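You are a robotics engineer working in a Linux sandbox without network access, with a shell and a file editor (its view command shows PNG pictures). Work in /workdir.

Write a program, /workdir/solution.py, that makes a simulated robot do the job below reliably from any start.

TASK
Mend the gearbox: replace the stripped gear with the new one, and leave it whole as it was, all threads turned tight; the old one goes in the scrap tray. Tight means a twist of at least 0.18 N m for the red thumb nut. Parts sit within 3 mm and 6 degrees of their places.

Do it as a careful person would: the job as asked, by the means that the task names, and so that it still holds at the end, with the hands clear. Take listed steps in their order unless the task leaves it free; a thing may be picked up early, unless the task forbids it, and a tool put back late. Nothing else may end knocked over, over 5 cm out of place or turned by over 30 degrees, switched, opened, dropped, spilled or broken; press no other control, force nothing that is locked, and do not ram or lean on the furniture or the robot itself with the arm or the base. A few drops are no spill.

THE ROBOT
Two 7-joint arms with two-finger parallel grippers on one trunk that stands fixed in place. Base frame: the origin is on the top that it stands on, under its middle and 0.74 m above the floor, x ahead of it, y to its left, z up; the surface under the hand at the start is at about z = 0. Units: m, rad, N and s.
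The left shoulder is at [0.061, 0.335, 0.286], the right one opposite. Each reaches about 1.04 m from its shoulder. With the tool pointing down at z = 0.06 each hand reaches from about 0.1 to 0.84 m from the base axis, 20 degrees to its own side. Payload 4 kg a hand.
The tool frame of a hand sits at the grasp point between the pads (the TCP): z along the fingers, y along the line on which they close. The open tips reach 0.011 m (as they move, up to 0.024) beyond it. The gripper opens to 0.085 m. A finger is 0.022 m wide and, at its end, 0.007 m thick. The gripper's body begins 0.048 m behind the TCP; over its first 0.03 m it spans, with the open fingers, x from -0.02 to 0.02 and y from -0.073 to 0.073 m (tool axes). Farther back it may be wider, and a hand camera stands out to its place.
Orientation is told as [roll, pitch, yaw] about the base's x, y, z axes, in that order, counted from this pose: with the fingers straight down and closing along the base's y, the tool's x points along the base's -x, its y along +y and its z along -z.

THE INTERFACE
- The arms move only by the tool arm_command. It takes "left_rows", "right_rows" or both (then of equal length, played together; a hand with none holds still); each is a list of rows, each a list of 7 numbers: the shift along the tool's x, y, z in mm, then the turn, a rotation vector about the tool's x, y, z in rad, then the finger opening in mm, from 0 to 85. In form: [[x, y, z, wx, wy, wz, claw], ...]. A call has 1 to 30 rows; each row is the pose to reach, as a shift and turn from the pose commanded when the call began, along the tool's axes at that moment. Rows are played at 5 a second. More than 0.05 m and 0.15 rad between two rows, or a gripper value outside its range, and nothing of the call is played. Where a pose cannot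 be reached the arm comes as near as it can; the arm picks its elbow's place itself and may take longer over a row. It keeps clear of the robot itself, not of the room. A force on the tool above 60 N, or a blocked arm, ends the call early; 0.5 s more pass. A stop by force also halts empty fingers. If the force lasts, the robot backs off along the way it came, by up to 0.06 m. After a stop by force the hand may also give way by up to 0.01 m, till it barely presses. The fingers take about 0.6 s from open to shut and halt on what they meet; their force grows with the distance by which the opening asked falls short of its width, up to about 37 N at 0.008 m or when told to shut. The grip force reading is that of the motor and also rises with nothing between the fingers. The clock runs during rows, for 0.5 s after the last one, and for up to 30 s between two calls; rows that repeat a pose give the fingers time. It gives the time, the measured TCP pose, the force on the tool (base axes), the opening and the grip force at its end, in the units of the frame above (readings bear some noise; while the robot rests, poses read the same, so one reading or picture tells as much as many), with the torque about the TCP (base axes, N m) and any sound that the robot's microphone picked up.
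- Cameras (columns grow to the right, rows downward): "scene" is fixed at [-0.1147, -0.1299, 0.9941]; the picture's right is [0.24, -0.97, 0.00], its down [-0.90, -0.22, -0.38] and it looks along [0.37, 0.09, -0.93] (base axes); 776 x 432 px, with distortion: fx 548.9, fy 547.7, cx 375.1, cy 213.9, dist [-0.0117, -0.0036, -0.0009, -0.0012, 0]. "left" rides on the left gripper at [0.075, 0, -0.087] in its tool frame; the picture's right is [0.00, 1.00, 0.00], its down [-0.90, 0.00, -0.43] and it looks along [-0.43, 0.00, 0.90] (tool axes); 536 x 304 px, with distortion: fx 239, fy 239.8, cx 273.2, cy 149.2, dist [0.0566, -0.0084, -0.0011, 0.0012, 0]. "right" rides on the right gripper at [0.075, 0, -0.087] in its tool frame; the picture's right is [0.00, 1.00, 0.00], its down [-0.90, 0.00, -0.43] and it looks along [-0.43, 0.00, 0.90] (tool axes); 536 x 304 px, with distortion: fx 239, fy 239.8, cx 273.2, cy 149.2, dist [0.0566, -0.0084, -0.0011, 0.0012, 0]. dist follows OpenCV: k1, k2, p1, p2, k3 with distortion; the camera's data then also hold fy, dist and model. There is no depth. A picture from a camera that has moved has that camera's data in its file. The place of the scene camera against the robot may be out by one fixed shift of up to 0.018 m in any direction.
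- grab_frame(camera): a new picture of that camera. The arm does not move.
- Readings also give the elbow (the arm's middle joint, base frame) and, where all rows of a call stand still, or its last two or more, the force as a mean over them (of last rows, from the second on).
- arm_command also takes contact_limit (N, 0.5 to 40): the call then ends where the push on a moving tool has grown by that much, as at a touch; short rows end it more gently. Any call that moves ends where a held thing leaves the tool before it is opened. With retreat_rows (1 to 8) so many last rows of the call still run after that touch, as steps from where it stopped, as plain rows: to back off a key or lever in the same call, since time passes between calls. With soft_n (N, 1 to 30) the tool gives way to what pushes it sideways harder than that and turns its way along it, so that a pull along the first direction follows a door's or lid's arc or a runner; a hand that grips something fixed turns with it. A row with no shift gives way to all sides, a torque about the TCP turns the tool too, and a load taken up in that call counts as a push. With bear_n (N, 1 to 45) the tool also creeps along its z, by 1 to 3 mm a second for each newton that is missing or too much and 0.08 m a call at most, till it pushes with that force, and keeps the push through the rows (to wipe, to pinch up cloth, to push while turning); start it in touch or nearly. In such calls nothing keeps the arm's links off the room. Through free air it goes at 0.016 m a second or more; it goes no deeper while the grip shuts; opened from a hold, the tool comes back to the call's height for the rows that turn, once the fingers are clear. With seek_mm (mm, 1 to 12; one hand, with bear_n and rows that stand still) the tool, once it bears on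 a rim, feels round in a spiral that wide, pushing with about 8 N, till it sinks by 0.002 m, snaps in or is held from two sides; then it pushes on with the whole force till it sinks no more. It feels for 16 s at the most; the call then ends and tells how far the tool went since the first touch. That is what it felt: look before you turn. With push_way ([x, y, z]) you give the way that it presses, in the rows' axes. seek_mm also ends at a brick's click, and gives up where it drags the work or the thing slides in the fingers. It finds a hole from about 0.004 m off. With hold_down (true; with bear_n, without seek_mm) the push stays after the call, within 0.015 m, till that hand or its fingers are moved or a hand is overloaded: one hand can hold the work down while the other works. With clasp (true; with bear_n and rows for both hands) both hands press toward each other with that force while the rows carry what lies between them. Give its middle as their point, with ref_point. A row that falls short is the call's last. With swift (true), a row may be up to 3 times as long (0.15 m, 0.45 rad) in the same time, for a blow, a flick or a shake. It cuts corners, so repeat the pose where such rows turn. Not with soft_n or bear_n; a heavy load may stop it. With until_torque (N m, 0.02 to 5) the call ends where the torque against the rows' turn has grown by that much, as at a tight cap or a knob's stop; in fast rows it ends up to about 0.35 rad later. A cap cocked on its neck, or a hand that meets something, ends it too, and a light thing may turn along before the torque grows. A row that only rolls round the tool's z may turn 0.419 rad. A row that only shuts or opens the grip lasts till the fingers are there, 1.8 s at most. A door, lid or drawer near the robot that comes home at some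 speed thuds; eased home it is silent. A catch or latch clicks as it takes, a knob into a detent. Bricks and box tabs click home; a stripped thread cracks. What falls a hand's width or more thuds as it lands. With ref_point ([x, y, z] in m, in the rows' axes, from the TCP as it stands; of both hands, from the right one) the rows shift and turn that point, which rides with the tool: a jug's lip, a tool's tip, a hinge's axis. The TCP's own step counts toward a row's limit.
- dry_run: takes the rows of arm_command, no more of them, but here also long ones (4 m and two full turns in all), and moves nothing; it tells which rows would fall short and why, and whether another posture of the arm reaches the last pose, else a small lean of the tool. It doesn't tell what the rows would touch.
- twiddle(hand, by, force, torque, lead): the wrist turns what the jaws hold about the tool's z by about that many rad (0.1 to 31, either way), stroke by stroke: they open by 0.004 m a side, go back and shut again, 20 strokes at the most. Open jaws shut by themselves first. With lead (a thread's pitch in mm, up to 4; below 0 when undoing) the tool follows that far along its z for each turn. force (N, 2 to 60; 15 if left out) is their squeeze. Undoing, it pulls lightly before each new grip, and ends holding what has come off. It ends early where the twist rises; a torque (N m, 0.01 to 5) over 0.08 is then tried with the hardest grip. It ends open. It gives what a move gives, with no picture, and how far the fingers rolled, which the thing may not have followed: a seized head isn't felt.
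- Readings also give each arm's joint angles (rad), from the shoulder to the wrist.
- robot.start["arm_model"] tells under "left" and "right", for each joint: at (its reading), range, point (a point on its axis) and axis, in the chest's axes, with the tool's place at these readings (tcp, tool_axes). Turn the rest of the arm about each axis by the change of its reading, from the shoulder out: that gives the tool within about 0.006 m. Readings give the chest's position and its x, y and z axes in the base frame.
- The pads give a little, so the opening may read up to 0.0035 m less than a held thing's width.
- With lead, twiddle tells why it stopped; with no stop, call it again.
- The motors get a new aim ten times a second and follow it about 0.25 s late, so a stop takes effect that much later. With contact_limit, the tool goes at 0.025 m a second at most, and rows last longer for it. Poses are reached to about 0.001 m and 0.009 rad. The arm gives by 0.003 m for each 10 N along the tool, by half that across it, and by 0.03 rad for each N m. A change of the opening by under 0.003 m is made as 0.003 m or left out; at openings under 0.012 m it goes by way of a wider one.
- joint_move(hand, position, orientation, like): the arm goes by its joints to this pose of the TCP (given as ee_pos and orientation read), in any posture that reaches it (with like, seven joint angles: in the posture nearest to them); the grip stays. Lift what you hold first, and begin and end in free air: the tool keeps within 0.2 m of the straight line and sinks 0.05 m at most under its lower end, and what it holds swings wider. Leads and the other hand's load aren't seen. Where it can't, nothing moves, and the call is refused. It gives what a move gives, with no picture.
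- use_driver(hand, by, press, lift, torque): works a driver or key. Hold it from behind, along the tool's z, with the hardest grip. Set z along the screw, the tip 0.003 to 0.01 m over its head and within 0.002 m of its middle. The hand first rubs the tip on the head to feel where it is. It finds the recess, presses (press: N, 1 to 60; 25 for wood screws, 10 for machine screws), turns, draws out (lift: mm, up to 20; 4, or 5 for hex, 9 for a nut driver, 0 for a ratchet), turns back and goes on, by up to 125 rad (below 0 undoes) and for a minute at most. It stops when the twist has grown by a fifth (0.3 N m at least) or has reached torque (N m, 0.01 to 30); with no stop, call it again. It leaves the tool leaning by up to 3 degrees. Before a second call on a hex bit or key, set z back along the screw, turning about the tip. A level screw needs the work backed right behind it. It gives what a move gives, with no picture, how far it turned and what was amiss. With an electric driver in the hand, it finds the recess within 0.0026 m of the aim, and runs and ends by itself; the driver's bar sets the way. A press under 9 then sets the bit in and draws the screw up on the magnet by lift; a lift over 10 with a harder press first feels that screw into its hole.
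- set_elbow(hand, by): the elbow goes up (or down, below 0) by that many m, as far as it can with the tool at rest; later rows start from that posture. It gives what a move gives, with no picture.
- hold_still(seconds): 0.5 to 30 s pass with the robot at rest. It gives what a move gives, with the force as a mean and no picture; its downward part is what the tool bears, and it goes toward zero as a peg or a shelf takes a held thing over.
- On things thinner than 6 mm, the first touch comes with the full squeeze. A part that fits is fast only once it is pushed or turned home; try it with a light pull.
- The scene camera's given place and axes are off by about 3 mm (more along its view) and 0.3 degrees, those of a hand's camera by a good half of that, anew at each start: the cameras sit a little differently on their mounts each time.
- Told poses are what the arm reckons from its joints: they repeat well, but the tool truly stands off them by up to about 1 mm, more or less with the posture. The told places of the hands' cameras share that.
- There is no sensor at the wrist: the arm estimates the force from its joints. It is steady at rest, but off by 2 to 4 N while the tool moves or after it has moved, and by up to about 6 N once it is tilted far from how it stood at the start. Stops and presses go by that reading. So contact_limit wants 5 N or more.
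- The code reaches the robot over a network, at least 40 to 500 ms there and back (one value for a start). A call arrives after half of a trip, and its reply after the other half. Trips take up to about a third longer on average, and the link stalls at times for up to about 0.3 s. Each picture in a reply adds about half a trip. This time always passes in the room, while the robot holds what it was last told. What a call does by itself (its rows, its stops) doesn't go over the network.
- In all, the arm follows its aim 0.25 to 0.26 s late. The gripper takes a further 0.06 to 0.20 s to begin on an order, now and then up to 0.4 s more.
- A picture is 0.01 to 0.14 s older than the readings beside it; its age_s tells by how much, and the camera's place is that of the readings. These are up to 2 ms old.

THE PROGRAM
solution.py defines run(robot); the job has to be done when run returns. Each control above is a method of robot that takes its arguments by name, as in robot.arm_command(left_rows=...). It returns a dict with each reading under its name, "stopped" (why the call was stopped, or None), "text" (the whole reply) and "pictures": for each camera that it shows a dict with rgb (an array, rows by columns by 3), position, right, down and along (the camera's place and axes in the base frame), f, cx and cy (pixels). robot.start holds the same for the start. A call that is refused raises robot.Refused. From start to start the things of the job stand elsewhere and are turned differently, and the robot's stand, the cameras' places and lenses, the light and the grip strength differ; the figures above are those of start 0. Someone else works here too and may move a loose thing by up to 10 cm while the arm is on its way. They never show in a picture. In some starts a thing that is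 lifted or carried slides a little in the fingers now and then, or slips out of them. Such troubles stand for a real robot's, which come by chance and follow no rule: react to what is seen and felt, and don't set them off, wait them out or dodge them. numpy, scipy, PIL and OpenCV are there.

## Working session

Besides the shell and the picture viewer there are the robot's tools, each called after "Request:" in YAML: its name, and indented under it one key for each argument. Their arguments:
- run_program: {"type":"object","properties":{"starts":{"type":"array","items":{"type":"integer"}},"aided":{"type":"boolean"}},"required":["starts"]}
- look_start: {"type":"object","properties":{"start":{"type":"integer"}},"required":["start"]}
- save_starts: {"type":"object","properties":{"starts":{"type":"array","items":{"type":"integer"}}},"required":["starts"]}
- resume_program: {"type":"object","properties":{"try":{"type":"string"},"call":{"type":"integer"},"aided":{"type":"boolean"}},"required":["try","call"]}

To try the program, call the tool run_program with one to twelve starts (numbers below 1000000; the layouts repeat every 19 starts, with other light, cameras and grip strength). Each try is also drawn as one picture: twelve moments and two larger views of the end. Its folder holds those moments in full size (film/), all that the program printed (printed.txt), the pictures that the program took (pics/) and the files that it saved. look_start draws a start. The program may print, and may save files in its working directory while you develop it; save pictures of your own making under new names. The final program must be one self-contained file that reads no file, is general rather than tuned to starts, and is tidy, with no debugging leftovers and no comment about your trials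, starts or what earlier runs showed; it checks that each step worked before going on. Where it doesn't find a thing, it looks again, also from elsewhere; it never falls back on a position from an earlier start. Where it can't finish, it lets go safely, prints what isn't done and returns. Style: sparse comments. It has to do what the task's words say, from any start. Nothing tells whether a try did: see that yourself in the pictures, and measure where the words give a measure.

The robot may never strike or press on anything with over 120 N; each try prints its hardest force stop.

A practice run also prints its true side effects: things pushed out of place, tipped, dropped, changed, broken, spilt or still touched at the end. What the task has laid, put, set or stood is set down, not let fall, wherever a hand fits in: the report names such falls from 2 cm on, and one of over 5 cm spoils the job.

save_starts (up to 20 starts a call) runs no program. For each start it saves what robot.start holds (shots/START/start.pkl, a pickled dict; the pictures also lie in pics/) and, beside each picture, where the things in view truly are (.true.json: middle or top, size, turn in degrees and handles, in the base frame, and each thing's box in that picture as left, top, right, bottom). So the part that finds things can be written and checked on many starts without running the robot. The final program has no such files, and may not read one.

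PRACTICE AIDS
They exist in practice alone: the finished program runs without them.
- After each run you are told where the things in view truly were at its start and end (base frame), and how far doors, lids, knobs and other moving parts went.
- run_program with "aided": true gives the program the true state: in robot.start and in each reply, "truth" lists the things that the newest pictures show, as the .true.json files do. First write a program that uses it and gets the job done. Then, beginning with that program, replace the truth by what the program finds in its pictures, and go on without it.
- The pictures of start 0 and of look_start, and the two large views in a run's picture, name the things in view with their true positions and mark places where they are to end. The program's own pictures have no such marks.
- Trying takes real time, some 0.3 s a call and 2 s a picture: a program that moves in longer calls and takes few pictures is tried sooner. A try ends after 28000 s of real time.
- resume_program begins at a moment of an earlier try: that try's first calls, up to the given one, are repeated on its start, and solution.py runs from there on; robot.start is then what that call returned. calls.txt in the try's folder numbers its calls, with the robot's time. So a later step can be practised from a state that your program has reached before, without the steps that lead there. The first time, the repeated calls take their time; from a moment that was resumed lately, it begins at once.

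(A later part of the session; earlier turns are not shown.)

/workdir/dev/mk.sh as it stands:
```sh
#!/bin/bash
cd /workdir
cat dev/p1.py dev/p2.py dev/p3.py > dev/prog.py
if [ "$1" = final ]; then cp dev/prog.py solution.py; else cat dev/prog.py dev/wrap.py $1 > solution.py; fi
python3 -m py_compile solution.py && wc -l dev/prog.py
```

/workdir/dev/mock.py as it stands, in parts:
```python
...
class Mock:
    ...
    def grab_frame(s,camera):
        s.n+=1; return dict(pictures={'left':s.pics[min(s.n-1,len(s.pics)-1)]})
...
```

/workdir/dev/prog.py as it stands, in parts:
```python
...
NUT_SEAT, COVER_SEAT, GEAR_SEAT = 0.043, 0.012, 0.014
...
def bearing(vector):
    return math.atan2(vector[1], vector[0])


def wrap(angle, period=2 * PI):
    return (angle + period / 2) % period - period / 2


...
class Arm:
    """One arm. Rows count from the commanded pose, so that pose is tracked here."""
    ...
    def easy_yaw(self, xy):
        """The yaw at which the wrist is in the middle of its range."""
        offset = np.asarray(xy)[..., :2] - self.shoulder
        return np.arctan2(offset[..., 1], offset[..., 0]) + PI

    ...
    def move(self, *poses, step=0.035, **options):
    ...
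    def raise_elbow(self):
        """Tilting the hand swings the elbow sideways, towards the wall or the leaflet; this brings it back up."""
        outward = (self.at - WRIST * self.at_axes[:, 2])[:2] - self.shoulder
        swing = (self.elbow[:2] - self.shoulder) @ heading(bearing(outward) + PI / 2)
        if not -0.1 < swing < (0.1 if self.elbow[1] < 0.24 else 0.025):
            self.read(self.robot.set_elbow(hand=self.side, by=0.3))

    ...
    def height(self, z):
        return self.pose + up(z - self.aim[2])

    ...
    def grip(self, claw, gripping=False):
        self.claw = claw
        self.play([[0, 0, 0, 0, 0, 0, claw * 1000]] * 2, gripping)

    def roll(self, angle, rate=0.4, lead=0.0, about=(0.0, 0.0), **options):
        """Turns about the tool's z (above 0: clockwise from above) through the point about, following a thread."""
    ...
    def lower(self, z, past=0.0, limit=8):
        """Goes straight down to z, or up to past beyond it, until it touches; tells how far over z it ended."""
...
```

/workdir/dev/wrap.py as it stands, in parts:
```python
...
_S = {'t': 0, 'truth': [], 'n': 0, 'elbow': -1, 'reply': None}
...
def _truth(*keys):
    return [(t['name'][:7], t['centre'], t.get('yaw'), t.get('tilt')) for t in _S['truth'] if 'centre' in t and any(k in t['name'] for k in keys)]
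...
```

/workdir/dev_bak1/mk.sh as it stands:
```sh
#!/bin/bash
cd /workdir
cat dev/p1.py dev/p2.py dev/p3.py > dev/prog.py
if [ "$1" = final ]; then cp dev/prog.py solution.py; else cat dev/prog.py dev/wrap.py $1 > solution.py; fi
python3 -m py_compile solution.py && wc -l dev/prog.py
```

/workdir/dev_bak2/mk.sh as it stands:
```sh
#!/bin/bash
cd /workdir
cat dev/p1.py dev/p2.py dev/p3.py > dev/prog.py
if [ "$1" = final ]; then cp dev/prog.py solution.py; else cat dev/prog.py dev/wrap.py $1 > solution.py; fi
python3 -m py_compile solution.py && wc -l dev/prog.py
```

Request:
run_program:
  starts: [300,301,302,303,304,305,306,307,308,309]

```text
start 300: the program ran to its end; ended at 974 s after 496 calls; force stops 0; side effects: none; picture: runs/057_start300/film.png
truly, at the start (base frame, m): steel pinion middle [0.19, -0.057, 0.024], turned -77.0 degrees; drive gear middle [0.19, -0.122, 0.024], turned -84.0 degrees; new gear middle [0.288, -0.162, 0.01], turned -158.0 degrees; gearbox cover middle [0.19, -0.095, 0.028], turned -90.0 degrees; red thumb nut middle [0.19, -0.027, 0.05], turned -90.0 degrees; red thumb nut middle [0.19, -0.163, 0.05], turned -90.0 degrees; stripped gear middle [0.19, -0.084, 0.024], turned -90.0 degrees; scrap tray top [0.206, -0.267, 0.004], turned -173.0 degrees; leaflet middle [0.524, -0.705, 0.133], turned -90.0 degrees; leaflet middle [0.437, -0.129, 0.133], turned -94.0 degrees; red card box lid flap middle [0.362, -0.705, 0.002], turned to 0.0 degrees (shut 90.0, open 0.0); red card box left lid wing middle [0.292, -0.608, 0.002], turned to 0.0 degrees (shut 90.0, open 0.0); red card box lid middle [0.29, -0.705, 0.002], turned to -0.0 degrees (shut 90.0, open 0.0); red card box left back ear middle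 [0.212, -0.598, 0.002], turned to 0.0 degrees (shut 90.0, open 0.0); red card box right lid wing middle [0.292, -0.802, 0.002], turned to 0.0 degrees (shut 90.0, open 0.0); red card box back wall middle [0.213, -0.705, 0.002], turned to -0.0 degrees (shut 90.0, open 0.0)
truly, at the end (base frame, m): steel pinion middle [0.19, -0.057, 0.024], turned -77.0 degrees; drive gear middle [0.19, -0.122, 0.024], turned -83.0 degrees; new gear middle [0.19, -0.085, 0.024], turned -109.0 degrees; gearbox cover middle [0.19, -0.095, 0.027], turned -90.0 degrees; red thumb nut middle [0.19, -0.027, 0.05], turned -62.0 degrees; red thumb nut middle [0.19, -0.163, 0.05], turned -75.0 degrees; stripped gear middle [0.207, -0.269, 0.014], turned -77.0 degrees; scrap tray top [0.206, -0.267, 0.004], turned -173.0 degrees; leaflet middle [0.437, -0.129, 0.133], turned -94.0 degrees; red card box back wall middle [0.213, -0.705, 0.002], turned to -0.0 degrees (shut 90.0, open 0.0); red card box lid middle [0.29, -0.705, 0.002], turned to -0.0 degrees (shut 90.0, open 0.0); red card box middle [0.13, -0.705, 0.002], turned -90.0 degrees; red card box left back ear middle [0.212, -0.598, 0.002], turned to 0.0 degrees (shut 90.0, open 0.0); red card box right back ear middle [0.212, -0.812, 0.002], turned to 0.0 degrees (shut 90.0, open 0.0); red card box left lid wing middle [0.292, -0.608, 0.002], turned to 0.0 degrees (shut 90.0, open 0.0); red card box right lid wing middle [0.292, -0.802, 0.002], turned to 0.0 degrees (shut 90.0, open 0.0)
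truly, parts that move: red card box lid flap turns from 90 (shut) to 0 (open) degrees: 0 at the start, 0 to 0 on the way, 0 at the end; red card box left lid wing turns from 90 (shut) to 0 (open) degrees: 0 at the start, 0 to 0 on the way, 0 at the end; red card box lid turns from 90 (shut) to 0 (open) degrees: -0 at the start, -0 to -0 on the way, -0 at the end; red card box left back ear turns from 90 (shut) to 0 (open) degrees: 0 at the start, 0 to 0 on the way, 0 at the end; red card box right lid wing turns from 90 (shut) to 0 (open) degrees: 0 at the start, 0 to 0 on the way, 0 at the end; red card box back wall turns from 90 (shut) to 0 (open) degrees: -0 at the start, -0 to -0 on the way, -0 at the end; red card box left side turns from 90 (shut) to 0 (open) degrees: 0 at the start, 0 to 0 on the way, 0 at the end; red card box right back ear turns from 90 (shut) to 0 (open) degrees: 0 at the start, 0 to 0 on the way, 0 at the end
The gearbox is mended.

start 301: the program ran to its end; ended at 960 s after 487 calls; force stops 0; side effects: none; picture: runs/057_start301/film.png
truly, at the start (base frame, m): steel pinion middle [0.19, -0.057, 0.024], turned -77.0 degrees; drive gear middle [0.19, -0.122, 0.024], turned -84.0 degrees; new gear middle [0.158, 0.066, 0.01], turned -160.0 degrees; gearbox cover middle [0.19, -0.095, 0.028], turned -90.0 degrees; red thumb nut middle [0.19, -0.027, 0.05], turned -90.0 degrees; red thumb nut middle [0.19, -0.163, 0.05], turned -90.0 degrees; stripped gear middle [0.19, -0.084, 0.024], turned -90.0 degrees; scrap tray top [0.196, -0.304, 0.004], turned -100.0 degrees; leaflet middle [0.433, -0.069, 0.133], turned -108.0 degrees; leaflet middle [0.524, -0.705, 0.133], turned -90.0 degrees; red card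 box left lid wing middle [0.292, -0.608, 0.002], turned to 0.0 degrees (shut 90.0, open 0.0); gear pack middle [0.207, -0.49, 0.01], turned 7.0 degrees; red card box lid flap middle [0.362, -0.705, 0.002], turned to 0.0 degrees (shut 90.0, open 0.0); red card box lid middle [0.29, -0.705, 0.002], turned to -0.0 degrees (shut 90.0, open 0.0); scrap tray middle [0.196, -0.304, 0.011], turned -100.0 degrees; red card box back wall middle [0.213, -0.705, 0.002], turned to -0.0 degrees (shut 90.0, open 0.0)
truly, at the end (base frame, m): steel pinion middle [0.19, -0.057, 0.024], turned -91.0 degrees; drive gear middle [0.19, -0.122, 0.024], turned -90.0 degrees; new gear middle [0.19, -0.084, 0.024], turned -176.0 degrees; gearbox cover middle [0.19, -0.095, 0.027], turned -90.0 degrees; red thumb nut middle [0.19, -0.027, 0.05], turned -76.0 degrees; red thumb nut middle [0.19, -0.163, 0.05], turned -82.0 degrees; stripped gear middle [0.199, -0.306, 0.014], turned -78.0 degrees; scrap tray top [0.196, -0.304, 0.004], turned -100.0 degrees; leaflet middle [0.433, -0.069, 0.133], turned -108.0 degrees; red card box back wall middle [0.213, -0.705, 0.002], turned to -0.0 degrees (shut 90.0, open 0.0); red card box lid middle [0.29, -0.705, 0.002], turned to -0.0 degrees (shut 90.0, open 0.0); red card box middle [0.13, -0.705, 0.002], turned -90.0 degrees; red card box left back ear middle [0.212, -0.598, 0.002], turned to 0.0 degrees (shut 90.0, open 0.0); red card box right back ear middle [0.212, -0.812, 0.002], turned to 0.0 degrees (shut 90.0, open 0.0); red card box left lid wing middle [0.292, -0.608, 0.002], turned to 0.0 degrees (shut 90.0, open 0.0); red card box right lid wing middle [0.292, -0.802, 0.002], turned to 0.0 degrees (shut 90.0, open 0.0)
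truly, parts that move: red card box left lid wing turns from 90 (shut) to 0 (open) degrees: 0 at the start, 0 to 0 on the way, 0 at the end; red card box lid flap turns from 90 (shut) to 0 (open) degrees: 0 at the start, 0 to 0 on the way, 0 at the end; red card box lid turns from 90 (shut) to 0 (open) degrees: -0 at the start, -0 to -0 on the way, -0 at the end; red card box back wall turns from 90 (shut) to 0 (open) degrees: -0 at the start, -0 to -0 on the way, -0 at the end; red card box right back ear turns from 90 (shut) to 0 (open) degrees: 0 at the start, 0 to 0 on the way, 0 at the end; red card box right lid wing turns from 90 (shut) to 0 (open) degrees: 0 at the start, 0 to 0 on the way, 0 at the end; red card box left side turns from 90 (shut) to 0 (open) degrees: 0 at the start, 0 to 0 on the way, 0 at the end; red card box left front ear turns from 90 (shut) to 0 (open) degrees: -0 at the start, -0 to -0 on the way, -0 at the end
The gearbox is mended.

start 302: the program ran to its end; ended at 1041 s after 507 calls; force stops 0; side effects: none; picture: runs/057_start302/film.png
truly, at the start (base frame, m): steel pinion middle [0.19, -0.057, 0.024], turned -77.0 degrees; drive gear middle [0.19, -0.122, 0.024], turned -84.0 degrees; new gear middle [0.11, -0.024, 0.01], turned 153.0 degrees; gearbox cover middle [0.19, -0.095, 0.028], turned -90.0 degrees; red thumb nut middle [0.19, -0.027, 0.05], turned -90.0 degrees; red thumb nut middle [0.19, -0.163, 0.05], turned -90.0 degrees; stripped gear middle [0.19, -0.084, 0.024], turned -90.0 degrees; scrap tray top [0.172, -0.277, 0.004], turned -84.0 degrees; leaflet middle [0.445, -0.079, 0.133], turned -108.0 degrees; leaflet middle [0.524, -0.705, 0.133], turned -90.0 degrees; red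 card box lid flap middle [0.362, -0.705, 0.002], turned to 0.0 degrees (shut 90.0, open 0.0); red card box left lid wing middle [0.292, -0.608, 0.002], turned to 0.0 degrees (shut 90.0, open 0.0); red card box lid middle [0.29, -0.705, 0.002], turned to -0.0 degrees (shut 90.0, open 0.0); red card box back wall middle [0.213, -0.705, 0.002], turned to -0.0 degrees (shut 90.0, open 0.0); red card box right lid wing middle [0.292, -0.802, 0.002], turned to 0.0 degrees (shut 90.0, open 0.0); gear pack middle [0.207, -0.49, 0.01], turned 7.0 degrees
truly, at the end (base frame, m): steel pinion middle [0.19, -0.057, 0.024], turned -78.0 degrees; drive gear middle [0.19, -0.122, 0.024], turned -85.0 degrees; new gear middle [0.19, -0.084, 0.024], turned 77.0 degrees; gearbox cover middle [0.19, -0.096, 0.027], turned -90.0 degrees; red thumb nut middle [0.19, -0.027, 0.05], turned -78.0 degrees; red thumb nut middle [0.19, -0.163, 0.05], turned -79.0 degrees; stripped gear middle [0.173, -0.276, 0.014], turned -14.0 degrees; scrap tray top [0.172, -0.277, 0.004], turned -84.0 degrees; leaflet middle [0.445, -0.079, 0.133], turned -108.0 degrees; red card box back wall middle [0.213, -0.705, 0.002], turned to -0.0 degrees (shut 90.0, open 0.0); red card box lid middle [0.29, -0.705, 0.002], turned to -0.0 degrees (shut 90.0, open 0.0); red card box middle [0.13, -0.705, 0.002], turned -90.0 degrees; red card box left back ear middle [0.212, -0.598, 0.002], turned to 0.0 degrees (shut 90.0, open 0.0); red card box right back ear middle [0.212, -0.812, 0.002], turned to 0.0 degrees (shut 90.0, open 0.0); red card box left lid wing middle [0.292, -0.608, 0.002], turned to 0.0 degrees (shut 90.0, open 0.0); red card box right lid wing middle [0.292, -0.802, 0.002], turned to 0.0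 degrees (shut 90.0, open 0.0)
truly, parts that move: red card box lid flap turns from 90 (shut) to 0 (open) degrees: 0 at the start, 0 to 0 on the way, 0 at the end; red card box left lid wing turns from 90 (shut) to 0 (open) degrees: 0 at the start, 0 to 0 on the way, 0 at the end; red card box lid turns from 90 (shut) to 0 (open) degrees: -0 at the start, -0 to -0 on the way, -0 at the end; red card box back wall turns from 90 (shut) to 0 (open) degrees: -0 at the start, -0 to -0 on the way, -0 at the end; red card box right lid wing turns from 90 (shut) to 0 (open) degrees: 0 at the start, 0 to 0 on the way, 0 at the end; red card box right back ear turns from 90 (shut) to 0 (open) degrees: 0 at the start, 0 to 0 on the way, 0 at the end; red card box left side turns from 90 (shut) to 0 (open) degrees: 0 at the start, 0 to 0 on the way, 0 at the end; red card box left front ear turns from 90 (shut) to 0 (open) degrees: -0 at the start, -0 to -0 on the way, -0 at the end
The gearbox is mended.

start 303: the program ran to its end; ended at 1114 s after 524 calls; force stops 0; side effects: none; picture: runs/057_start303/film.png
truly, at the start (base frame, m): steel pinion middle [0.19, -0.007, 0.024], turned -77.0 degrees; drive gear middle [0.19, -0.072, 0.024], turned -84.0 degrees; new gear middle [0.131, 0.112, 0.01], turned 9.0 degrees; gearbox cover middle [0.19, -0.045, 0.028], turned -90.0 degrees; red thumb nut middle [0.19, 0.023, 0.05], turned -90.0 degrees; red thumb nut middle [0.19, -0.113, 0.05], turned -90.0 degrees; stripped gear middle [0.19, -0.034, 0.024], turned -90.0 degrees; scrap tray top [0.07, -0.139, 0.004], turned -61.0 degrees; leaflet middle [0.438, -0.115, 0.133], turned -80.0 degrees
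truly, at the end (base frame, m): steel pinion middle [0.19, -0.007, 0.024], turned -77.0 degrees; drive gear middle [0.19, -0.072, 0.024], turned -84.0 degrees; new gear middle [0.19, -0.035, 0.024], turned -9.0 degrees; gearbox cover middle [0.19, -0.046, 0.027], turned -90.0 degrees; red thumb nut middle [0.19, 0.023, 0.05], turned -64.0 degrees; red thumb nut middle [0.19, -0.113, 0.05], turned -79.0 degrees; stripped gear middle [0.076, -0.139, 0.014], turned -88.0 degrees; scrap tray top [0.07, -0.139, 0.004], turned -61.0 degrees; leaflet middle [0.438, -0.115, 0.133], turned -80.0 degrees; red card box back wall middle [0.213, -0.655, 0.002], turned to -0.0 degrees (shut 90.0, open 0.0); red card box right back ear middle [0.212, -0.762, 0.002], turned to 0.0 degrees (shut 90.0, open 0.0); red card box lid middle [0.29, -0.655, 0.002], turned to -0.0 degrees (shut 90.0, open 0.0); red card box right lid wing middle [0.292, -0.752, 0.002], turned to 0.0 degrees (shut 90.0, open 0.0); red card box middle [0.131, -0.655, 0.002], turned -90.0 degrees; red card box right side middle [0.131, -0.762, 0.002], turned to 0.0 degrees (shut 90.0, open 0.0); red card box lid flap middle [0.362, -0.655, 0.002], turned to 0.0 degrees (shut 90.0, open 0.0)
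truly, parts that move: red card box back wall turns from 90 (shut) to 0 (open) degrees: -0 at the start, -0 to -0 on the way, -0 at the end; red card box right back ear turns from 90 (shut) to 0 (open) degrees: 0 at the start, 0 to 0 on the way, 0 at the end; red card box lid turns from 90 (shut) to 0 (open) degrees: -0 at the start, -0 to -0 on the way, -0 at the end; red card box right lid wing turns from 90 (shut) to 0 (open) degrees: 0 at the start, 0 to 0 on the way, 0 at the end; red card box right side turns from 90 (shut) to 0 (open) degrees: 0 at the start, 0 to 0 on the way, 0 at the end; red card box lid flap turns from 90 (shut) to 0 (open) degrees: 0 at the start, 0 to 0 on the way, 0 at the end; red card box left side turns from 90 (shut) to 0 (open) degrees: 0 at the start, 0 to 0 on the way, 0 at the end; red card box left lid wing turns from 90 (shut) to 0 (open) degrees: 0 at the start, 0 to 0 on the way, 0 at the end
The gearbox is mended.

start 304: the program ran to its end; ended at 1041 s after 529 calls; force stops 0; side effects: none; picture: runs/057_start304/film.png
truly, at the start (base frame, m): steel pinion middle [0.19, -0.007, 0.024], turned -77.0 degrees; drive gear middle [0.19, -0.072, 0.024], turned -84.0 degrees; new gear middle [0.112, 0.124, 0.01], turned -161.0 degrees; gearbox cover middle [0.19, -0.045, 0.028], turned -90.0 degrees; red thumb nut middle [0.19, 0.023, 0.05], turned -90.0 degrees; red thumb nut middle [0.19, -0.113, 0.05], turned -90.0 degrees; stripped gear middle [0.19, -0.034, 0.024], turned -90.0 degrees; leaflet middle [0.411, -0.157, 0.133], turned -105.0 degrees; gear pack middle [0.207, -0.44, 0.01], turned 7.0 degrees; scrap tray middle [0.188, -0.22, 0.011], turned -98.0 degrees; leaflet middle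 [0.524, -0.655, 0.133], turned -90.0 degrees; red card box left lid wing middle [0.292, -0.558, 0.002], turned to 0.0 degrees (shut 90.0, open 0.0)
truly, at the end (base frame, m): steel pinion middle [0.19, -0.007, 0.024], turned -78.0 degrees; drive gear middle [0.19, -0.072, 0.024], turned -84.0 degrees; new gear middle [0.19, -0.034, 0.024], turned -168.0 degrees; gearbox cover middle [0.19, -0.044, 0.027], turned -90.0 degrees; red thumb nut middle [0.19, 0.023, 0.05], turned -63.0 degrees; red thumb nut middle [0.19, -0.113, 0.05], turned -73.0 degrees; stripped gear middle [0.19, -0.22, 0.014], turned -77.0 degrees; scrap tray top [0.188, -0.22, 0.004], turned -98.0 degrees; leaflet middle [0.411, -0.157, 0.133], turned -105.0 degrees; red card box back wall middle [0.213, -0.655, 0.002], turned to -0.0 degrees (shut 90.0, open 0.0); red card box right back ear middle [0.212, -0.762, 0.002], turned to 0.0 degrees (shut 90.0, open 0.0); red card box lid middle [0.29, -0.655, 0.002], turned to -0.0 degrees (shut 90.0, open 0.0); red card box right lid wing middle [0.292, -0.752, 0.002], turned to 0.0 degrees (shut 90.0, open 0.0); red card box middle [0.131, -0.655, 0.002], turned -90.0 degrees; red card box right side middle [0.131, -0.762, 0.002], turned to 0.0 degrees (shut 90.0, open 0.0); red card box lid flap middle [0.362, -0.655, 0.002], turned to 0.0 degrees (shut 90.0, open 0.0)
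truly, parts that move: red card box left lid wing turns from 90 (shut) to 0 (open) degrees: 0 at the start, 0 to 0 on the way, 0 at the end; red card box lid turns from 90 (shut) to 0 (open) degrees: -0 at the start, -0 to -0 on the way, -0 at the end; red card box lid flap turns from 90 (shut) to 0 (open) degrees: 0 at the start, 0 to 0 on the way, 0 at the end; red card box back wall turns from 90 (shut) to 0 (open) degrees: -0 at the start, -0 to -0 on the way, -0 at the end; red card box right back ear turns from 90 (shut) to 0 (open) degrees: 0 at the start, 0 to 0 on the way, 0 at the end; red card box right lid wing turns from 90 (shut) to 0 (open) degrees: 0 at the start, 0 to 0 on the way, 0 at the end; red card box right side turns from 90 (shut) to 0 (open) degrees: 0 at the start, 0 to 0 on the way, 0 at the end
The gearbox is mended.

start 305: the program ran to its end; ended at 1022 s after 520 calls; force stops 0; side effects: none; picture: runs/057_start305/film.png
truly, at the start (base frame, m): new gear middle [0.088, -0.241, 0.01], turned 110.0 degrees; gearbox cover middle [0.19, -0.095, 0.028], turned -90.0 degrees; red thumb nut middle [0.19, -0.027, 0.05], turned -90.0 degrees; red thumb nut middle [0.19, -0.163, 0.05], turned -90.0 degrees; scrap tray top [0.197, -0.302, 0.004], turned -82.0 degrees; leaflet middle [0.524, -0.705, 0.133], turned -90.0 degrees; red card box lid flap middle [0.362, -0.705, 0.002], turned to 0.0 degrees (shut 90.0, open 0.0); red card box left lid wing middle [0.292, -0.608, 0.002], turned to 0.0 degrees (shut 90.0, open 0.0); red card box lid middle [0.29, -0.705, 0.002], turned to -0.0 degrees (shut 90.0, open 0.0); leaflet middle [0.438, -0.198, 0.133], turned -83.0 degrees; red card box left back ear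 middle [0.212, -0.598, 0.002], turned to 0.0 degrees (shut 90.0, open 0.0); red card box right lid wing middle [0.292, -0.802, 0.002], turned to 0.0 degrees (shut 90.0, open 0.0); red card box back wall middle [0.213, -0.705, 0.002], turned to -0.0 degrees (shut 90.0, open 0.0); red card box right back ear middle [0.212, -0.812, 0.002], turned to 0.0 degrees (shut 90.0, open 0.0); red card box left side middle [0.13, -0.598, 0.002], turned to 0.0 degrees (shut 90.0, open 0.0); red card box middle [0.13, -0.705, 0.002], turned -90.0 degrees
truly, at the end (base frame, m): steel pinion middle [0.19, -0.057, 0.024], turned -80.0 degrees; drive gear middle [0.19, -0.122, 0.024], turned -85.0 degrees; new gear middle [0.19, -0.084, 0.024], turned -20.0 degrees; gearbox cover middle [0.19, -0.095, 0.027], turned -90.0 degrees; red thumb nut middle [0.19, -0.027, 0.05], turned -89.0 degrees; red thumb nut middle [0.19, -0.163, 0.05], turned -81.0 degrees; stripped gear middle [0.198, -0.314, 0.014], turned -78.0 degrees; scrap tray top [0.197, -0.302, 0.004], turned -82.0 degrees; red card box back wall middle [0.213, -0.705, 0.002], turned to -0.0 degrees (shut 90.0, open 0.0); red card box lid middle [0.29, -0.705, 0.002], turned to -0.0 degrees (shut 90.0, open 0.0); red card box middle [0.13, -0.705, 0.002], turned -90.0 degrees; red card box left back ear middle [0.212, -0.598, 0.002], turned to 0.0 degrees (shut 90.0, open 0.0); red card box right back ear middle [0.212, -0.812, 0.002], turned to 0.0 degrees (shut 90.0, open 0.0); red card box left lid wing middle [0.292, -0.608, 0.002], turned to 0.0 degrees (shut 90.0, open 0.0); red card box right lid wing middle [0.292, -0.802, 0.002], turned to 0.0 degrees (shut 90.0, open 0.0); leaflet middle [0.438, -0.198, 0.133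], turned -83.0 degrees
truly, parts that move: red card box lid flap turns from 90 (shut) to 0 (open) degrees: 0 at the start, 0 to 0 on the way, 0 at the end; red card box left lid wing turns from 90 (shut) to 0 (open) degrees: 0 at the start, 0 to 0 on the way, 0 at the end; red card box lid turns from 90 (shut) to 0 (open) degrees: -0 at the start, -0 to -0 on the way, -0 at the end; red card box left back ear turns from 90 (shut) to 0 (open) degrees: 0 at the start, 0 to 0 on the way, 0 at the end; red card box right lid wing turns from 90 (shut) to 0 (open) degrees: 0 at the start, 0 to 0 on the way, 0 at the end; red card box back wall turns from 90 (shut) to 0 (open) degrees: -0 at the start, -0 to -0 on the way, -0 at the end; red card box right back ear turns from 90 (shut) to 0 (open) degrees: 0 at the start, 0 to 0 on the way, 0 at the end; red card box left side turns from 90 (shut) to 0 (open) degrees: 0 at the start, 0 to 0 on the way, 0 at the end
The gearbox is mended.

start 306: the program ran to its end; ended at 1061 s after 559 calls; force stops 0; side effects: none; picture: runs/057_start306/film.png
truly, at the start (base frame, m): steel pinion middle [0.19, -0.057, 0.024], turned -77.0 degrees; drive gear middle [0.19, -0.122, 0.024], turned -84.0 degrees; new gear middle [0.258, -0.114, 0.01], turned -82.0 degrees; gearbox cover middle [0.19, -0.095, 0.028], turned -90.0 degrees; red thumb nut middle [0.19, -0.027, 0.05], turned -90.0 degrees; red thumb nut middle [0.19, -0.163, 0.05], turned -90.0 degrees; stripped gear middle [0.19, -0.084, 0.024], turned -90.0 degrees; scrap tray top [0.205, -0.268, 0.004], turned -3.0 degrees; leaflet middle [0.425, -0.182, 0.133], turned -100.0 degrees; leaflet middle [0.524, -0.705, 0.133], turned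 -90.0 degrees; red card box left lid wing middle [0.292, -0.608, 0.002], turned to 0.0 degrees (shut 90.0, open 0.0); gear pack middle [0.207, -0.49, 0.01], turned 7.0 degrees; red card box lid flap middle [0.362, -0.705, 0.002], turned to 0.0 degrees (shut 90.0, open 0.0); red card box left back ear middle [0.212, -0.598, 0.002], turned to 0.0 degrees (shut 90.0, open 0.0); red card box lid middle [0.29, -0.705, 0.002], turned to -0.0 degrees (shut 90.0, open 0.0)
truly, at the end (base frame, m): steel pinion middle [0.19, -0.057, 0.024], turned -88.0 degrees; drive gear middle [0.19, -0.122, 0.024], turned -77.0 degrees; new gear middle [0.19, -0.084, 0.024], turned -118.0 degrees; gearbox cover middle [0.191, -0.096, 0.027], turned -90.0 degrees; red thumb nut middle [0.19, -0.027, 0.05], turned -76.0 degrees; red thumb nut middle [0.19, -0.163, 0.05], turned -77.0 degrees; stripped gear middle [0.205, -0.271, 0.014], turned -76.0 degrees; scrap tray top [0.205, -0.268, 0.004], turned -3.0 degrees; red card box back wall middle [0.213, -0.705, 0.002], turned to -0.0 degrees (shut 90.0, open 0.0); leaflet middle [0.425, -0.182, 0.133], turned -100.0 degrees; red card box lid middle [0.29, -0.705, 0.002], turned to -0.0 degrees (shut 90.0, open 0.0); red card box middle [0.13, -0.705, 0.002], turned -90.0 degrees; red card box left back ear middle [0.212, -0.598, 0.002], turned to 0.0 degrees (shut 90.0, open 0.0); red card box right back ear middle [0.212, -0.812, 0.002], turned to 0.0 degrees (shut 90.0, open 0.0); red card box left lid wing middle [0.292, -0.608, 0.002], turned to 0.0 degrees (shut 90.0, open 0.0); red card box right lid wing middle [0.292, -0.802, 0.002], turned to 0.0 degrees (shut 90.0, open 0.0)
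truly, parts that move: red card box left lid wing turns from 90 (shut) to 0 (open) degrees: 0 at the start, 0 to 0 on the way, 0 at the end; red card box lid flap turns from 90 (shut) to 0 (open) degrees: 0 at the start, 0 to 0 on the way, 0 at the end; red card box left back ear turns from 90 (shut) to 0 (open) degrees: 0 at the start, 0 to 0 on the way, 0 at the end; red card box lid turns from 90 (shut) to 0 (open) degrees: -0 at the start, -0 to -0 on the way, -0 at the end; red card box back wall turns from 90 (shut) to 0 (open) degrees: -0 at the start, -0 to -0 on the way, -0 at the end; red card box right back ear turns from 90 (shut) to 0 (open) degrees: 0 at the start, 0 to 0 on the way, 0 at the end; red card box right lid wing turns from 90 (shut) to 0 (open) degrees: 0 at the start, 0 to 0 on the way, 0 at the end; red card box left side turns from 90 (shut) to 0 (open) degrees: 0 at the start, 0 to 0 on the way, 0 at the end
the cover slipped out; trying again
the new gear is not where it was; trying again
the cover slipped out; trying again
The gearbox is mended.

start 307: the program ran to its end; ended at 1079 s after 510 calls; force stops 0; side effects: none; picture: runs/057_start307/film.png
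truly, at the start (base frame, m): steel pinion middle [0.14, -0.007, 0.024], turned -77.0 degrees; drive gear middle [0.14, -0.072, 0.024], turned -84.0 degrees; new gear middle [0.226, -0.08, 0.01], turned -94.0 degrees; gearbox cover middle [0.14, -0.045, 0.028], turned -90.0 degrees; red thumb nut middle [0.14, 0.023, 0.05], turned -90.0 degrees; red thumb nut middle [0.14, -0.113, 0.05], turned -90.0 degrees; stripped gear middle [0.14, -0.034, 0.024], turned -90.0 degrees; scrap tray top [0.022, -0.186, 0.004], turned -124.0 degrees; leaflet middle [0.388, -0.048, 0.133], turned -83.0 degrees; leaflet middle [0.474, -0.655, 0.133], turned -90.0 degrees; red card box left lid wing middle [0.242, -0.558, 0.002], turned to 0.0 degrees (shut 90.0, open 0.0); red card box left back ear middle [0.162, -0.548, 0.002], turned to 0.0 degrees (shut 90.0, open 0.0); red card box lid flap middle [0.312, -0.655, 0.002], turned to 0.0 degrees (shut 90.0, open 0.0)
truly, at the end (base frame, m): steel pinion middle [0.14, -0.007, 0.024], turned -78.0 degrees; drive gear middle [0.14, -0.072, 0.024], turned -84.0 degrees; new gear middle [0.14, -0.035, 0.024], turned -86.0 degrees; gearbox cover middle [0.14, -0.045, 0.027], turned -90.0 degrees; red thumb nut middle [0.14, 0.023, 0.05], turned -67.0 degrees; red thumb nut middle [0.14, -0.113, 0.05], turned -102.0 degrees; stripped gear middle [0.022, -0.187, 0.014], turned -167.0 degrees; scrap tray top [0.022, -0.186, 0.004], turned -124.0 degrees; leaflet middle [0.388, -0.048, 0.133], turned -83.0 degrees; red card box lid middle [0.24, -0.655, 0.002], turned to -0.0 degrees (shut 90.0, open 0.0); red card box right lid wing middle [0.242, -0.752, 0.002], turned to 0.0 degrees (shut 90.0, open 0.0); leaflet middle [0.474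, -0.655, 0.133], turned -90.0 degrees; red card box back wall middle [0.163, -0.655, 0.002], turned to -0.0 degrees (shut 90.0, open 0.0); red card box right back ear middle [0.162, -0.762, 0.002], turned to 0.0 degrees (shut 90.0, open 0.0); red card box lid flap middle [0.312, -0.655, 0.002], turned to 0.0 degrees (shut 90.0, open 0.0); red card box left lid wing middle [0.242, -0.558, 0.002], turned to 0.0 degrees (shut 90.0, open 0.0)
truly, parts that move: red card box left lid wing turns from 90 (shut) to 0 (open) degrees: 0 at the start, 0 to 0 on the way, 0 at the end; red card box left back ear turns from 90 (shut) to 0 (open) degrees: 0 at the start, 0 to 0 on the way, 0 at the end; red card box lid flap turns from 90 (shut) to 0 (open) degrees: 0 at the start, 0 to 0 on the way, 0 at the end; red card box lid turns from 90 (shut) to 0 (open) degrees: -0 at the start, -0 to -0 on the way, -0 at the end; red card box right lid wing turns from 90 (shut) to 0 (open) degrees: 0 at the start, 0 to 0 on the way, 0 at the end; red card box back wall turns from 90 (shut) to 0 (open) degrees: -0 at the start, -0 to -0 on the way, -0 at the end; red card box right back ear turns from 90 (shut) to 0 (open) degrees: 0 at the start, 0 to 0 on the way, 0 at the end; red card box left side turns from 90 (shut) to 0 (open) degrees: 0 at the start, 0 to 0 on the way, 0 at the end
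The gearbox is mended.

start 308: the program ran to its end; ended at 1135 s after 546 calls; force stops 0; side effects: none; picture: runs/057_start308/film.png
truly, at the start (base frame, m): steel pinion middle [0.19, -0.007, 0.024], turned -77.0 degrees; drive gear middle [0.19, -0.072, 0.024], turned -84.0 degrees; new gear middle [0.262, 0.21, 0.01], turned 97.0 degrees; gearbox cover middle [0.19, -0.045, 0.028], turned -90.0 degrees; red thumb nut middle [0.19, 0.023, 0.05], turned -90.0 degrees; red thumb nut middle [0.19, -0.113, 0.05], turned -90.0 degrees; stripped gear middle [0.19, -0.034, 0.024], turned -90.0 degrees; scrap tray top [0.222, -0.233, 0.004], turned -173.0 degrees; leaflet middle [0.457, -0.172, 0.133], turned -102.0 degrees; scrap tray middle [0.222, -0.233, 0.011], turned -173.0 degrees; gear pack middle [0.207, -0.44, 0.01], turned 7.0 degrees
truly, at the end (base frame, m): steel pinion middle [0.19, -0.007, 0.024], turned -79.0 degrees; drive gear middle [0.19, -0.072, 0.024], turned -84.0 degrees; new gear middle [0.19, -0.034, 0.024], turned 28.0 degrees; gearbox cover middle [0.19, -0.045, 0.027], turned -90.0 degrees; red thumb nut middle [0.19, 0.023, 0.05], turned -78.0 degrees; red thumb nut middle [0.19, -0.113, 0.05], turned -82.0 degrees; stripped gear middle [0.222, -0.232, 0.014], turned -74.0 degrees; scrap tray top [0.222, -0.233, 0.004], turned -173.0 degrees; red card box back wall middle [0.213, -0.655, 0.002], turned to -0.0 degrees (shut 90.0, open 0.0); red card box right back ear middle [0.212, -0.762, 0.002], turned to 0.0 degrees (shut 90.0, open 0.0); red card box lid middle [0.29, -0.655, 0.002], turned to -0.0 degrees (shut 90.0, open 0.0); red card box right lid wing middle [0.292, -0.752, 0.002],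 turned to 0.0 degrees (shut 90.0, open 0.0); leaflet middle [0.457, -0.172, 0.133], turned -102.0 degrees; red card box middle [0.131, -0.655, 0.002], turned -90.0 degrees; red card box right side middle [0.131, -0.762, 0.002], turned to 0.0 degrees (shut 90.0, open 0.0); red card box lid flap middle [0.362, -0.655, 0.002], turned to 0.0 degrees (shut 90.0, open 0.0)
truly, parts that move: red card box back wall turns from 90 (shut) to 0 (open) degrees: -0 at the start, -0 to -0 on the way, -0 at the end; red card box right back ear turns from 90 (shut) to 0 (open) degrees: 0 at the start, 0 to 0 on the way, 0 at the end; red card box lid turns from 90 (shut) to 0 (open) degrees: -0 at the start, -0 to -0 on the way, -0 at the end; red card box right side turns from 90 (shut) to 0 (open) degrees: 0 at the start, 0 to 0 on the way, 0 at the end; red card box lid flap turns from 90 (shut) to 0 (open) degrees: 0 at the start, 0 to 0 on the way, 0 at the end; red card box left back ear turns from 90 (shut) to 0 (open) degrees: 0 at the start, 0 to 0 on the way, 0 at the end; red card box left lid wing turns from 90 (shut) to 0 (open) degrees: 0 at the start, 0 to 0 on the way, 0 at the end; red card box left side turns from 90 (shut) to 0 (open) degrees: 0 at the start, 0 to 0 on the way, 0 at the end
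the cover slipped out; trying again
The gearbox is mended.

start 309: the program ran to its end; ended at 1189 s after 501 calls; force stops 0; side effects: none; picture: runs/057_start309/film.png
truly, at the start (base frame, m): steel pinion middle [0.14, -0.007, 0.024], turned -77.0 degrees; drive gear middle [0.14, -0.072, 0.024], turned -84.0 degrees; new gear middle [0.221, 0.017, 0.01], turned 75.0 degrees; gearbox cover middle [0.14, -0.045, 0.028], turned -90.0 degrees; red thumb nut middle [0.14, 0.023, 0.05], turned -90.0 degrees; red thumb nut middle [0.14, -0.113, 0.05], turned -90.0 degrees; stripped gear middle [0.14, -0.034, 0.024], turned -90.0 degrees; scrap tray top [0.038, -0.167, 0.004], turned -80.0 degrees; leaflet middle [0.406, -0.157, 0.133], turned -85.0 degrees; leaflet middle [0.474, -0.655, 0.133], turned -90.0 degrees; red card box left lid wing middle [0.242, -0.558, 0.002], turned to 0.0 degrees (shut 90.0, open 0.0); red card box lid flap middle [0.312, -0.655, 0.002], turned to 0.0 degrees (shut 90.0, open 0.0)
truly, at the end (base frame, m): steel pinion middle [0.14, -0.007, 0.024], turned -78.0 degrees; drive gear middle [0.14, -0.072, 0.024], turned -85.0 degrees; new gear middle [0.14, -0.035, 0.024], turned 77.0 degrees; gearbox cover middle [0.14, -0.045, 0.027], turned -90.0 degrees; red thumb nut middle [0.14, 0.023, 0.05], turned -69.0 degrees; red thumb nut middle [0.14, -0.113, 0.05], turned -80.0 degrees; stripped gear middle [0.037, -0.168, 0.014], turned -126.0 degrees; scrap tray top [0.038, -0.167, 0.004], turned -80.0 degrees; leaflet middle [0.406, -0.157, 0.133], turned -85.0 degrees; red card box lid middle [0.24, -0.655, 0.002], turned to -0.0 degrees (shut 90.0, open 0.0); red card box right lid wing middle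 [0.242, -0.752, 0.002], turned to 0.0 degrees (shut 90.0, open 0.0); leaflet middle [0.474, -0.655, 0.133], turned -90.0 degrees; red card box back wall middle [0.163, -0.655, 0.002], turned to -0.0 degrees (shut 90.0, open 0.0); red card box right back ear middle [0.162, -0.762, 0.002], turned to 0.0 degrees (shut 90.0, open 0.0); red card box lid flap middle [0.312, -0.655, 0.002], turned to 0.0 degrees (shut 90.0, open 0.0); red card box left lid wing middle [0.242, -0.558, 0.002], turned to 0.0 degrees (shut 90.0, open 0.0)
truly, parts that move: red card box left lid wing turns from 90 (shut) to 0 (open) degrees: 0 at the start, 0 to 0 on the way, 0 at the end; red card box lid flap turns from 90 (shut) to 0 (open) degrees: 0 at the start, 0 to 0 on the way, 0 at the end; red card box lid turns from 90 (shut) to 0 (open) degrees: -0 at the start, -0 to -0 on the way, -0 at the end; red card box right lid wing turns from 90 (shut) to 0 (open) degrees: 0 at the start, 0 to 0 on the way, 0 at the end; red card box back wall turns from 90 (shut) to 0 (open) degrees: -0 at the start, -0 to -0 on the way, -0 at the end; red card box right back ear turns from 90 (shut) to 0 (open) degrees: 0 at the start, 0 to 0 on the way, 0 at the end; red card box left back ear turns from 90 (shut) to 0 (open) degrees: 0 at the start, 0 to 0 on the way, 0 at the end; red card box left side turns from 90 (shut) to 0 (open) degrees: 0 at the start, 0 to 0 on the way, 0 at the end
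The gearbox is mended.
```

View /workdir/runs/057_start306/film.png

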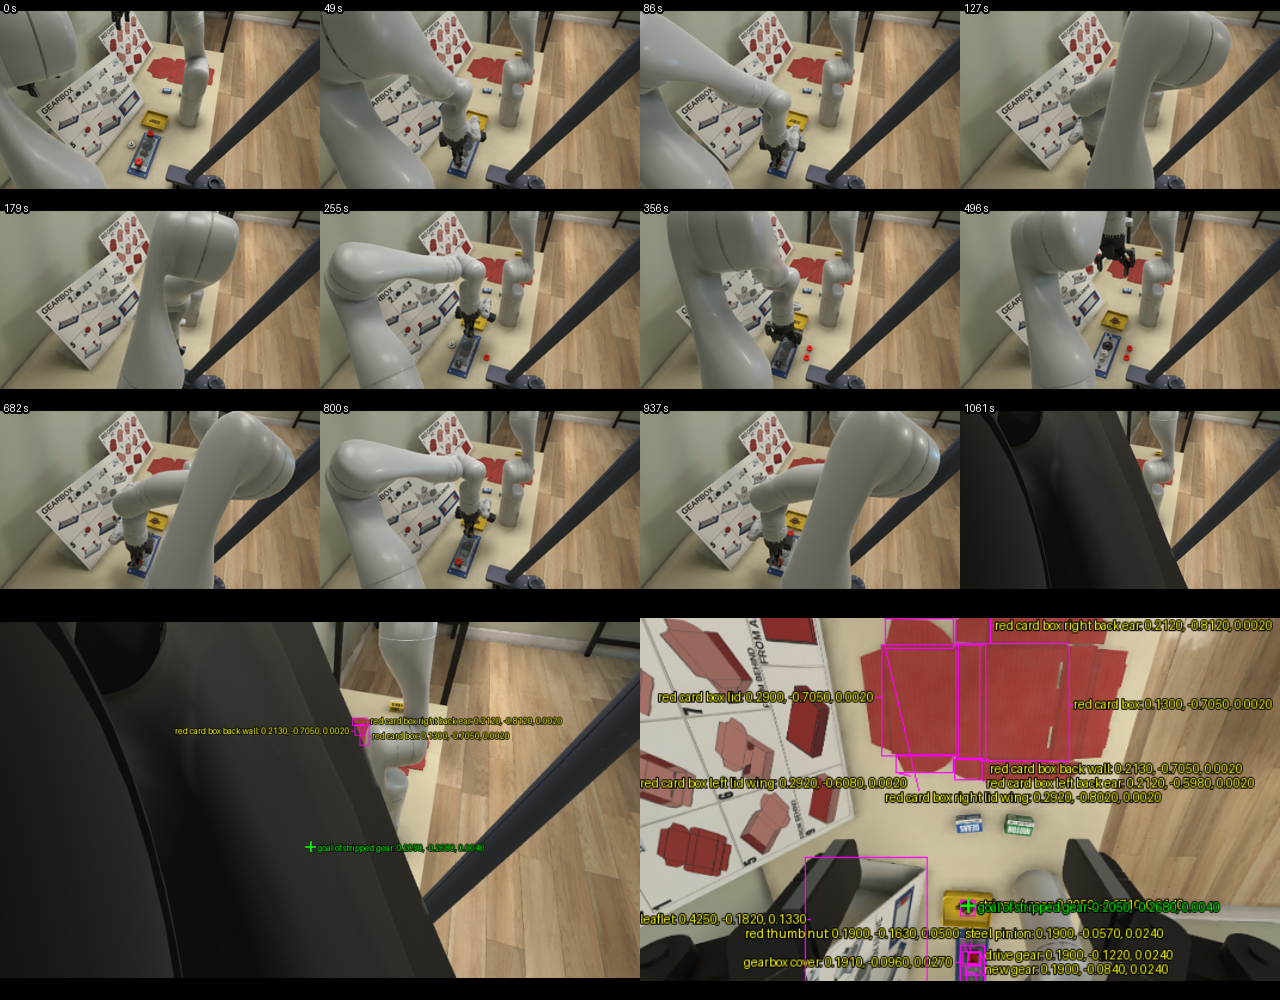

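```bash
cd /workdir && cat > /tmp/twist5.py <<'EOF'

def _run(robot):
    a = Arm(robot, 'left'); easy = a.easy_yaw(a.at); a.yaw = easy + wrap(bearing(-a.axes[:, 0]) - easy)
    def nuts():
        robot.grab_frame(camera='left'); return [t[2] for t in _truth('nut')]
    for stud in STUDS:
        z = NUT_SEAT + 0.0278; y0 = a.easy_yaw(stud) + 1.3
        a.claw = 0.038
        a.move(a.height(0.16), np.array([*stud, y0, 0.16, 0])); a.raise_elbow(); a.move(np.array([*stud, y0, z + 0.03, 0])); before = nuts()
        a.lower(z)
        a.grip(0, gripping=True); g = _S['reply']['left_grip_force']
        free = a.roll(1.4, 0.05, gripping=True, until_torque=0.26); a.grip(0.038); mid = nuts()
        a.move(np.array([*stud, y0, z, 0])); a.grip(0, gripping=True); a.roll(1.4, 0.05, gripping=True); a.grip(0.038)
        print('grip', g, 'before', before, 'stopped at 0.26:', not free, mid, 'after a slipping stroke', nuts())
        a.move(np.array([*stud, a.yaw, z + 0.04, 0]))
STUDS = [[0.19, -0.027], [0.19, -0.163]]
EOF
dev/mk.sh /tmp/twist5.py
```

```text
1557 dev/prog.py
```

Request:
resume_program:
  try: "057_start300"
  call: 496
  aided: true

```text
start 300: the program ran to its end; ended at 1023 s after 29 calls; force stops 0; side effects: none; picture: runs/058_start300/film.png
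truly, at the start (base frame, m): steel pinion middle [0.19, -0.057, 0.024], turned -77.0 degrees; drive gear middle [0.19, -0.122, 0.024], turned -84.0 degrees; new gear middle [0.288, -0.162, 0.01], turned -158.0 degrees; gearbox cover middle [0.19, -0.095, 0.028], turned -90.0 degrees; red thumb nut middle [0.19, -0.027, 0.05], turned -90.0 degrees; red thumb nut middle [0.19, -0.163, 0.05], turned -90.0 degrees; stripped gear middle [0.19, -0.084, 0.024], turned -90.0 degrees; scrap tray top [0.206, -0.267, 0.004], turned -173.0 degrees; leaflet middle [0.524, -0.705, 0.133], turned -90.0 degrees; leaflet middle [0.437, -0.129, 0.133], turned -94.0 degrees; red card box lid flap middle [0.362, -0.705, 0.002], turned to 0.0 degrees (shut 90.0, open 0.0); red card box left lid wing middle [0.292, -0.608, 0.002], turned to 0.0 degrees (shut 90.0, open 0.0); red card box lid middle [0.29, -0.705, 0.002], turned to -0.0 degrees (shut 90.0, open 0.0); red card box left back ear middle [0.212, -0.598, 0.002], turned to 0.0 degrees (shut 90.0, open 0.0); red card box right lid wing middle [0.292, -0.802, 0.002], turned to 0.0 degrees (shut 90.0, open 0.0); red card box back wall middle [0.213, -0.705, 0.002], turned to -0.0 degrees (shut 90.0, open 0.0)
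truly, at the end (base frame, m): steel pinion middle [0.19, -0.057, 0.024], turned -77.0 degrees; drive gear middle [0.19, -0.122, 0.024], turned -83.0 degrees; new gear middle [0.19, -0.085, 0.024], turned -109.0 degrees; gearbox cover middle [0.19, -0.095, 0.027], turned -90.0 degrees; red thumb nut middle [0.19, -0.027, 0.05], turned -64.0 degrees; red thumb nut middle [0.19, -0.163, 0.05], turned -76.0 degrees; stripped gear middle [0.207, -0.269, 0.014], turned -77.0 degrees; scrap tray top [0.206, -0.267, 0.004], turned -173.0 degrees; scrap tray middle [0.206, -0.267, 0.011], turned -173.0 degrees; leaflet middle [0.437, -0.129, 0.133], turned -94.0 degrees; gear pack middle [0.207, -0.49, 0.01], turned 7.0 degrees; motor pack middle [0.112, -0.49, 0.012], turned -6.0 degrees; red card box back wall middle [0.213, -0.705, 0.002], turned to -0.0 degrees (shut 90.0, open 0.0); red card box lid middle [0.29, -0.705, 0.002], turned to -0.0 degrees (shut 90.0, open 0.0); red card box middle [0.13, -0.705, 0.002], turned -90.0 degrees; red card box left back ear middle [0.212, -0.598, 0.002], turned to 0.0 degrees (shut 90.0, open 0.0)
truly, parts that move: red card box lid flap turns from 90 (shut) to 0 (open) degrees: 0 at the start, 0 to 0 on the way, 0 at the end; red card box left lid wing turns from 90 (shut) to 0 (open) degrees: 0 at the start, 0 to 0 on the way, 0 at the end; red card box lid turns from 90 (shut) to 0 (open) degrees: -0 at the start, -0 to -0 on the way, -0 at the end; red card box left back ear turns from 90 (shut) to 0 (open) degrees: 0 at the start, 0 to 0 on the way, 0 at the end; red card box right lid wing turns from 90 (shut) to 0 (open) degrees: 0 at the start, 0 to 0 on the way, 0 at the end; red card box back wall turns from 90 (shut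) to 0 (open) degrees: -0 at the start, -0 to -0 on the way, -0 at the end; red card box left side turns from 90 (shut) to 0 (open) degrees: 0 at the start, 0 to 0 on the way, 0 at the end
grip 32.0 before [-62.0, -75.0] stopped at 0.26: True [-63.0, -75.0] after a slipping stroke [-64.0, -75.0]
grip 31.8 before [-64.0, -75.0] stopped at 0.26: True [-64.0, -75.0] after a slipping stroke [-64.0, -76.0]
elbow y max 0.165 cpu 1
```

```bash
cd /workdir && sed -i 's/^STUDS = .*/STUDS = [[0.19, 0.023], [0.19, -0.113]]/' /tmp/twist5.py && dev/mk.sh /tmp/twist5.py
```

```text
1557 dev/prog.py
```

Request:
resume_program:
  try: "057_start303"
  call: 524
  aided: true

```text
start 303: the program ran to its end; ended at 1165 s after 29 calls; force stops 0; side effects: none; picture: runs/059_start303/film.png
truly, at the start (base frame, m): steel pinion middle [0.19, -0.007, 0.024], turned -77.0 degrees; drive gear middle [0.19, -0.072, 0.024], turned -84.0 degrees; new gear middle [0.131, 0.112, 0.01], turned 9.0 degrees; gearbox cover middle [0.19, -0.045, 0.028], turned -90.0 degrees; red thumb nut middle [0.19, 0.023, 0.05], turned -90.0 degrees; red thumb nut middle [0.19, -0.113, 0.05], turned -90.0 degrees; stripped gear middle [0.19, -0.034, 0.024], turned -90.0 degrees; scrap tray top [0.07, -0.139, 0.004], turned -61.0 degrees; leaflet middle [0.438, -0.115, 0.133], turned -80.0 degrees
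truly, at the end (base frame, m): steel pinion middle [0.19, -0.007, 0.024], turned -77.0 degrees; drive gear middle [0.19, -0.072, 0.024], turned -84.0 degrees; new gear middle [0.19, -0.035, 0.024], turned -9.0 degrees; gearbox cover middle [0.19, -0.046, 0.027], turned -90.0 degrees; red thumb nut middle [0.19, 0.023, 0.05], turned -65.0 degrees; red thumb nut middle [0.19, -0.113, 0.05], turned -80.0 degrees; stripped gear middle [0.076, -0.139, 0.014], turned -88.0 degrees; scrap tray top [0.07, -0.139, 0.004], turned -61.0 degrees; scrap tray middle [0.07, -0.139, 0.011], turned -61.0 degrees; leaflet middle [0.438, -0.115, 0.133], turned -80.0 degrees; gear pack middle [0.207, -0.44, 0.01], turned 7.0 degrees; motor pack middle [0.112, -0.44, 0.012], turned -6.0 degrees; red card box back wall middle [0.213, -0.655, 0.002], turned to -0.0 degrees (shut 90.0, open 0.0); red card box right back ear middle [0.212, -0.762, 0.002], turned to 0.0 degrees (shut 90.0, open 0.0); red card box lid middle [0.29, -0.655, 0.002], turned to -0.0 degrees (shut 90.0, open 0.0); red card box right lid wing middle [0.292, -0.752, 0.002], turned to 0.0 degrees (shut 90.0, open 0.0)
truly, parts that move: red card box back wall turns from 90 (shut) to 0 (open) degrees: -0 at the start, -0 to -0 on the way, -0 at the end; red card box right back ear turns from 90 (shut) to 0 (open) degrees: 0 at the start, 0 to 0 on the way, 0 at the end; red card box lid turns from 90 (shut) to 0 (open) degrees: -0 at the start, -0 to -0 on the way, -0 at the end; red card box right lid wing turns from 90 (shut) to 0 (open) degrees: 0 at the start, 0 to 0 on the way, 0 at the end; red card box right side turns from 90 (shut) to 0 (open) degrees: 0 at the start, 0 to 0 on the way, 0 at the end; red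 card box lid flap turns from 90 (shut) to 0 (open) degrees: 0 at the start, 0 to 0 on the way, 0 at the end; red card box left side turns from 90 (shut) to 0 (open) degrees: 0 at the start, 0 to 0 on the way, 0 at the end; red card box left lid wing turns from 90 (shut) to 0 (open) degrees: 0 at the start, 0 to 0 on the way, 0 at the end
grip 41.4 before [-64.0, -79.0] stopped at 0.26: True [-64.0, -79.0] after a slipping stroke [-65.0, -79.0]
grip 42.0 before [-65.0, -79.0] stopped at 0.26: True [-65.0, -79.0] after a slipping stroke [-65.0, -80.0]
elbow y max 0.2051 cpu 1
```

```bash
cd /workdir && dev/mk.sh final && md5sum solution.py /tmp/final_solution.py
```

```text
1557 dev/prog.py
c2b5da778ac8b8c3982697ca3344ea1a  solution.py
c2b5da778ac8b8c3982697ca3344ea1a  /tmp/final_solution.py
```

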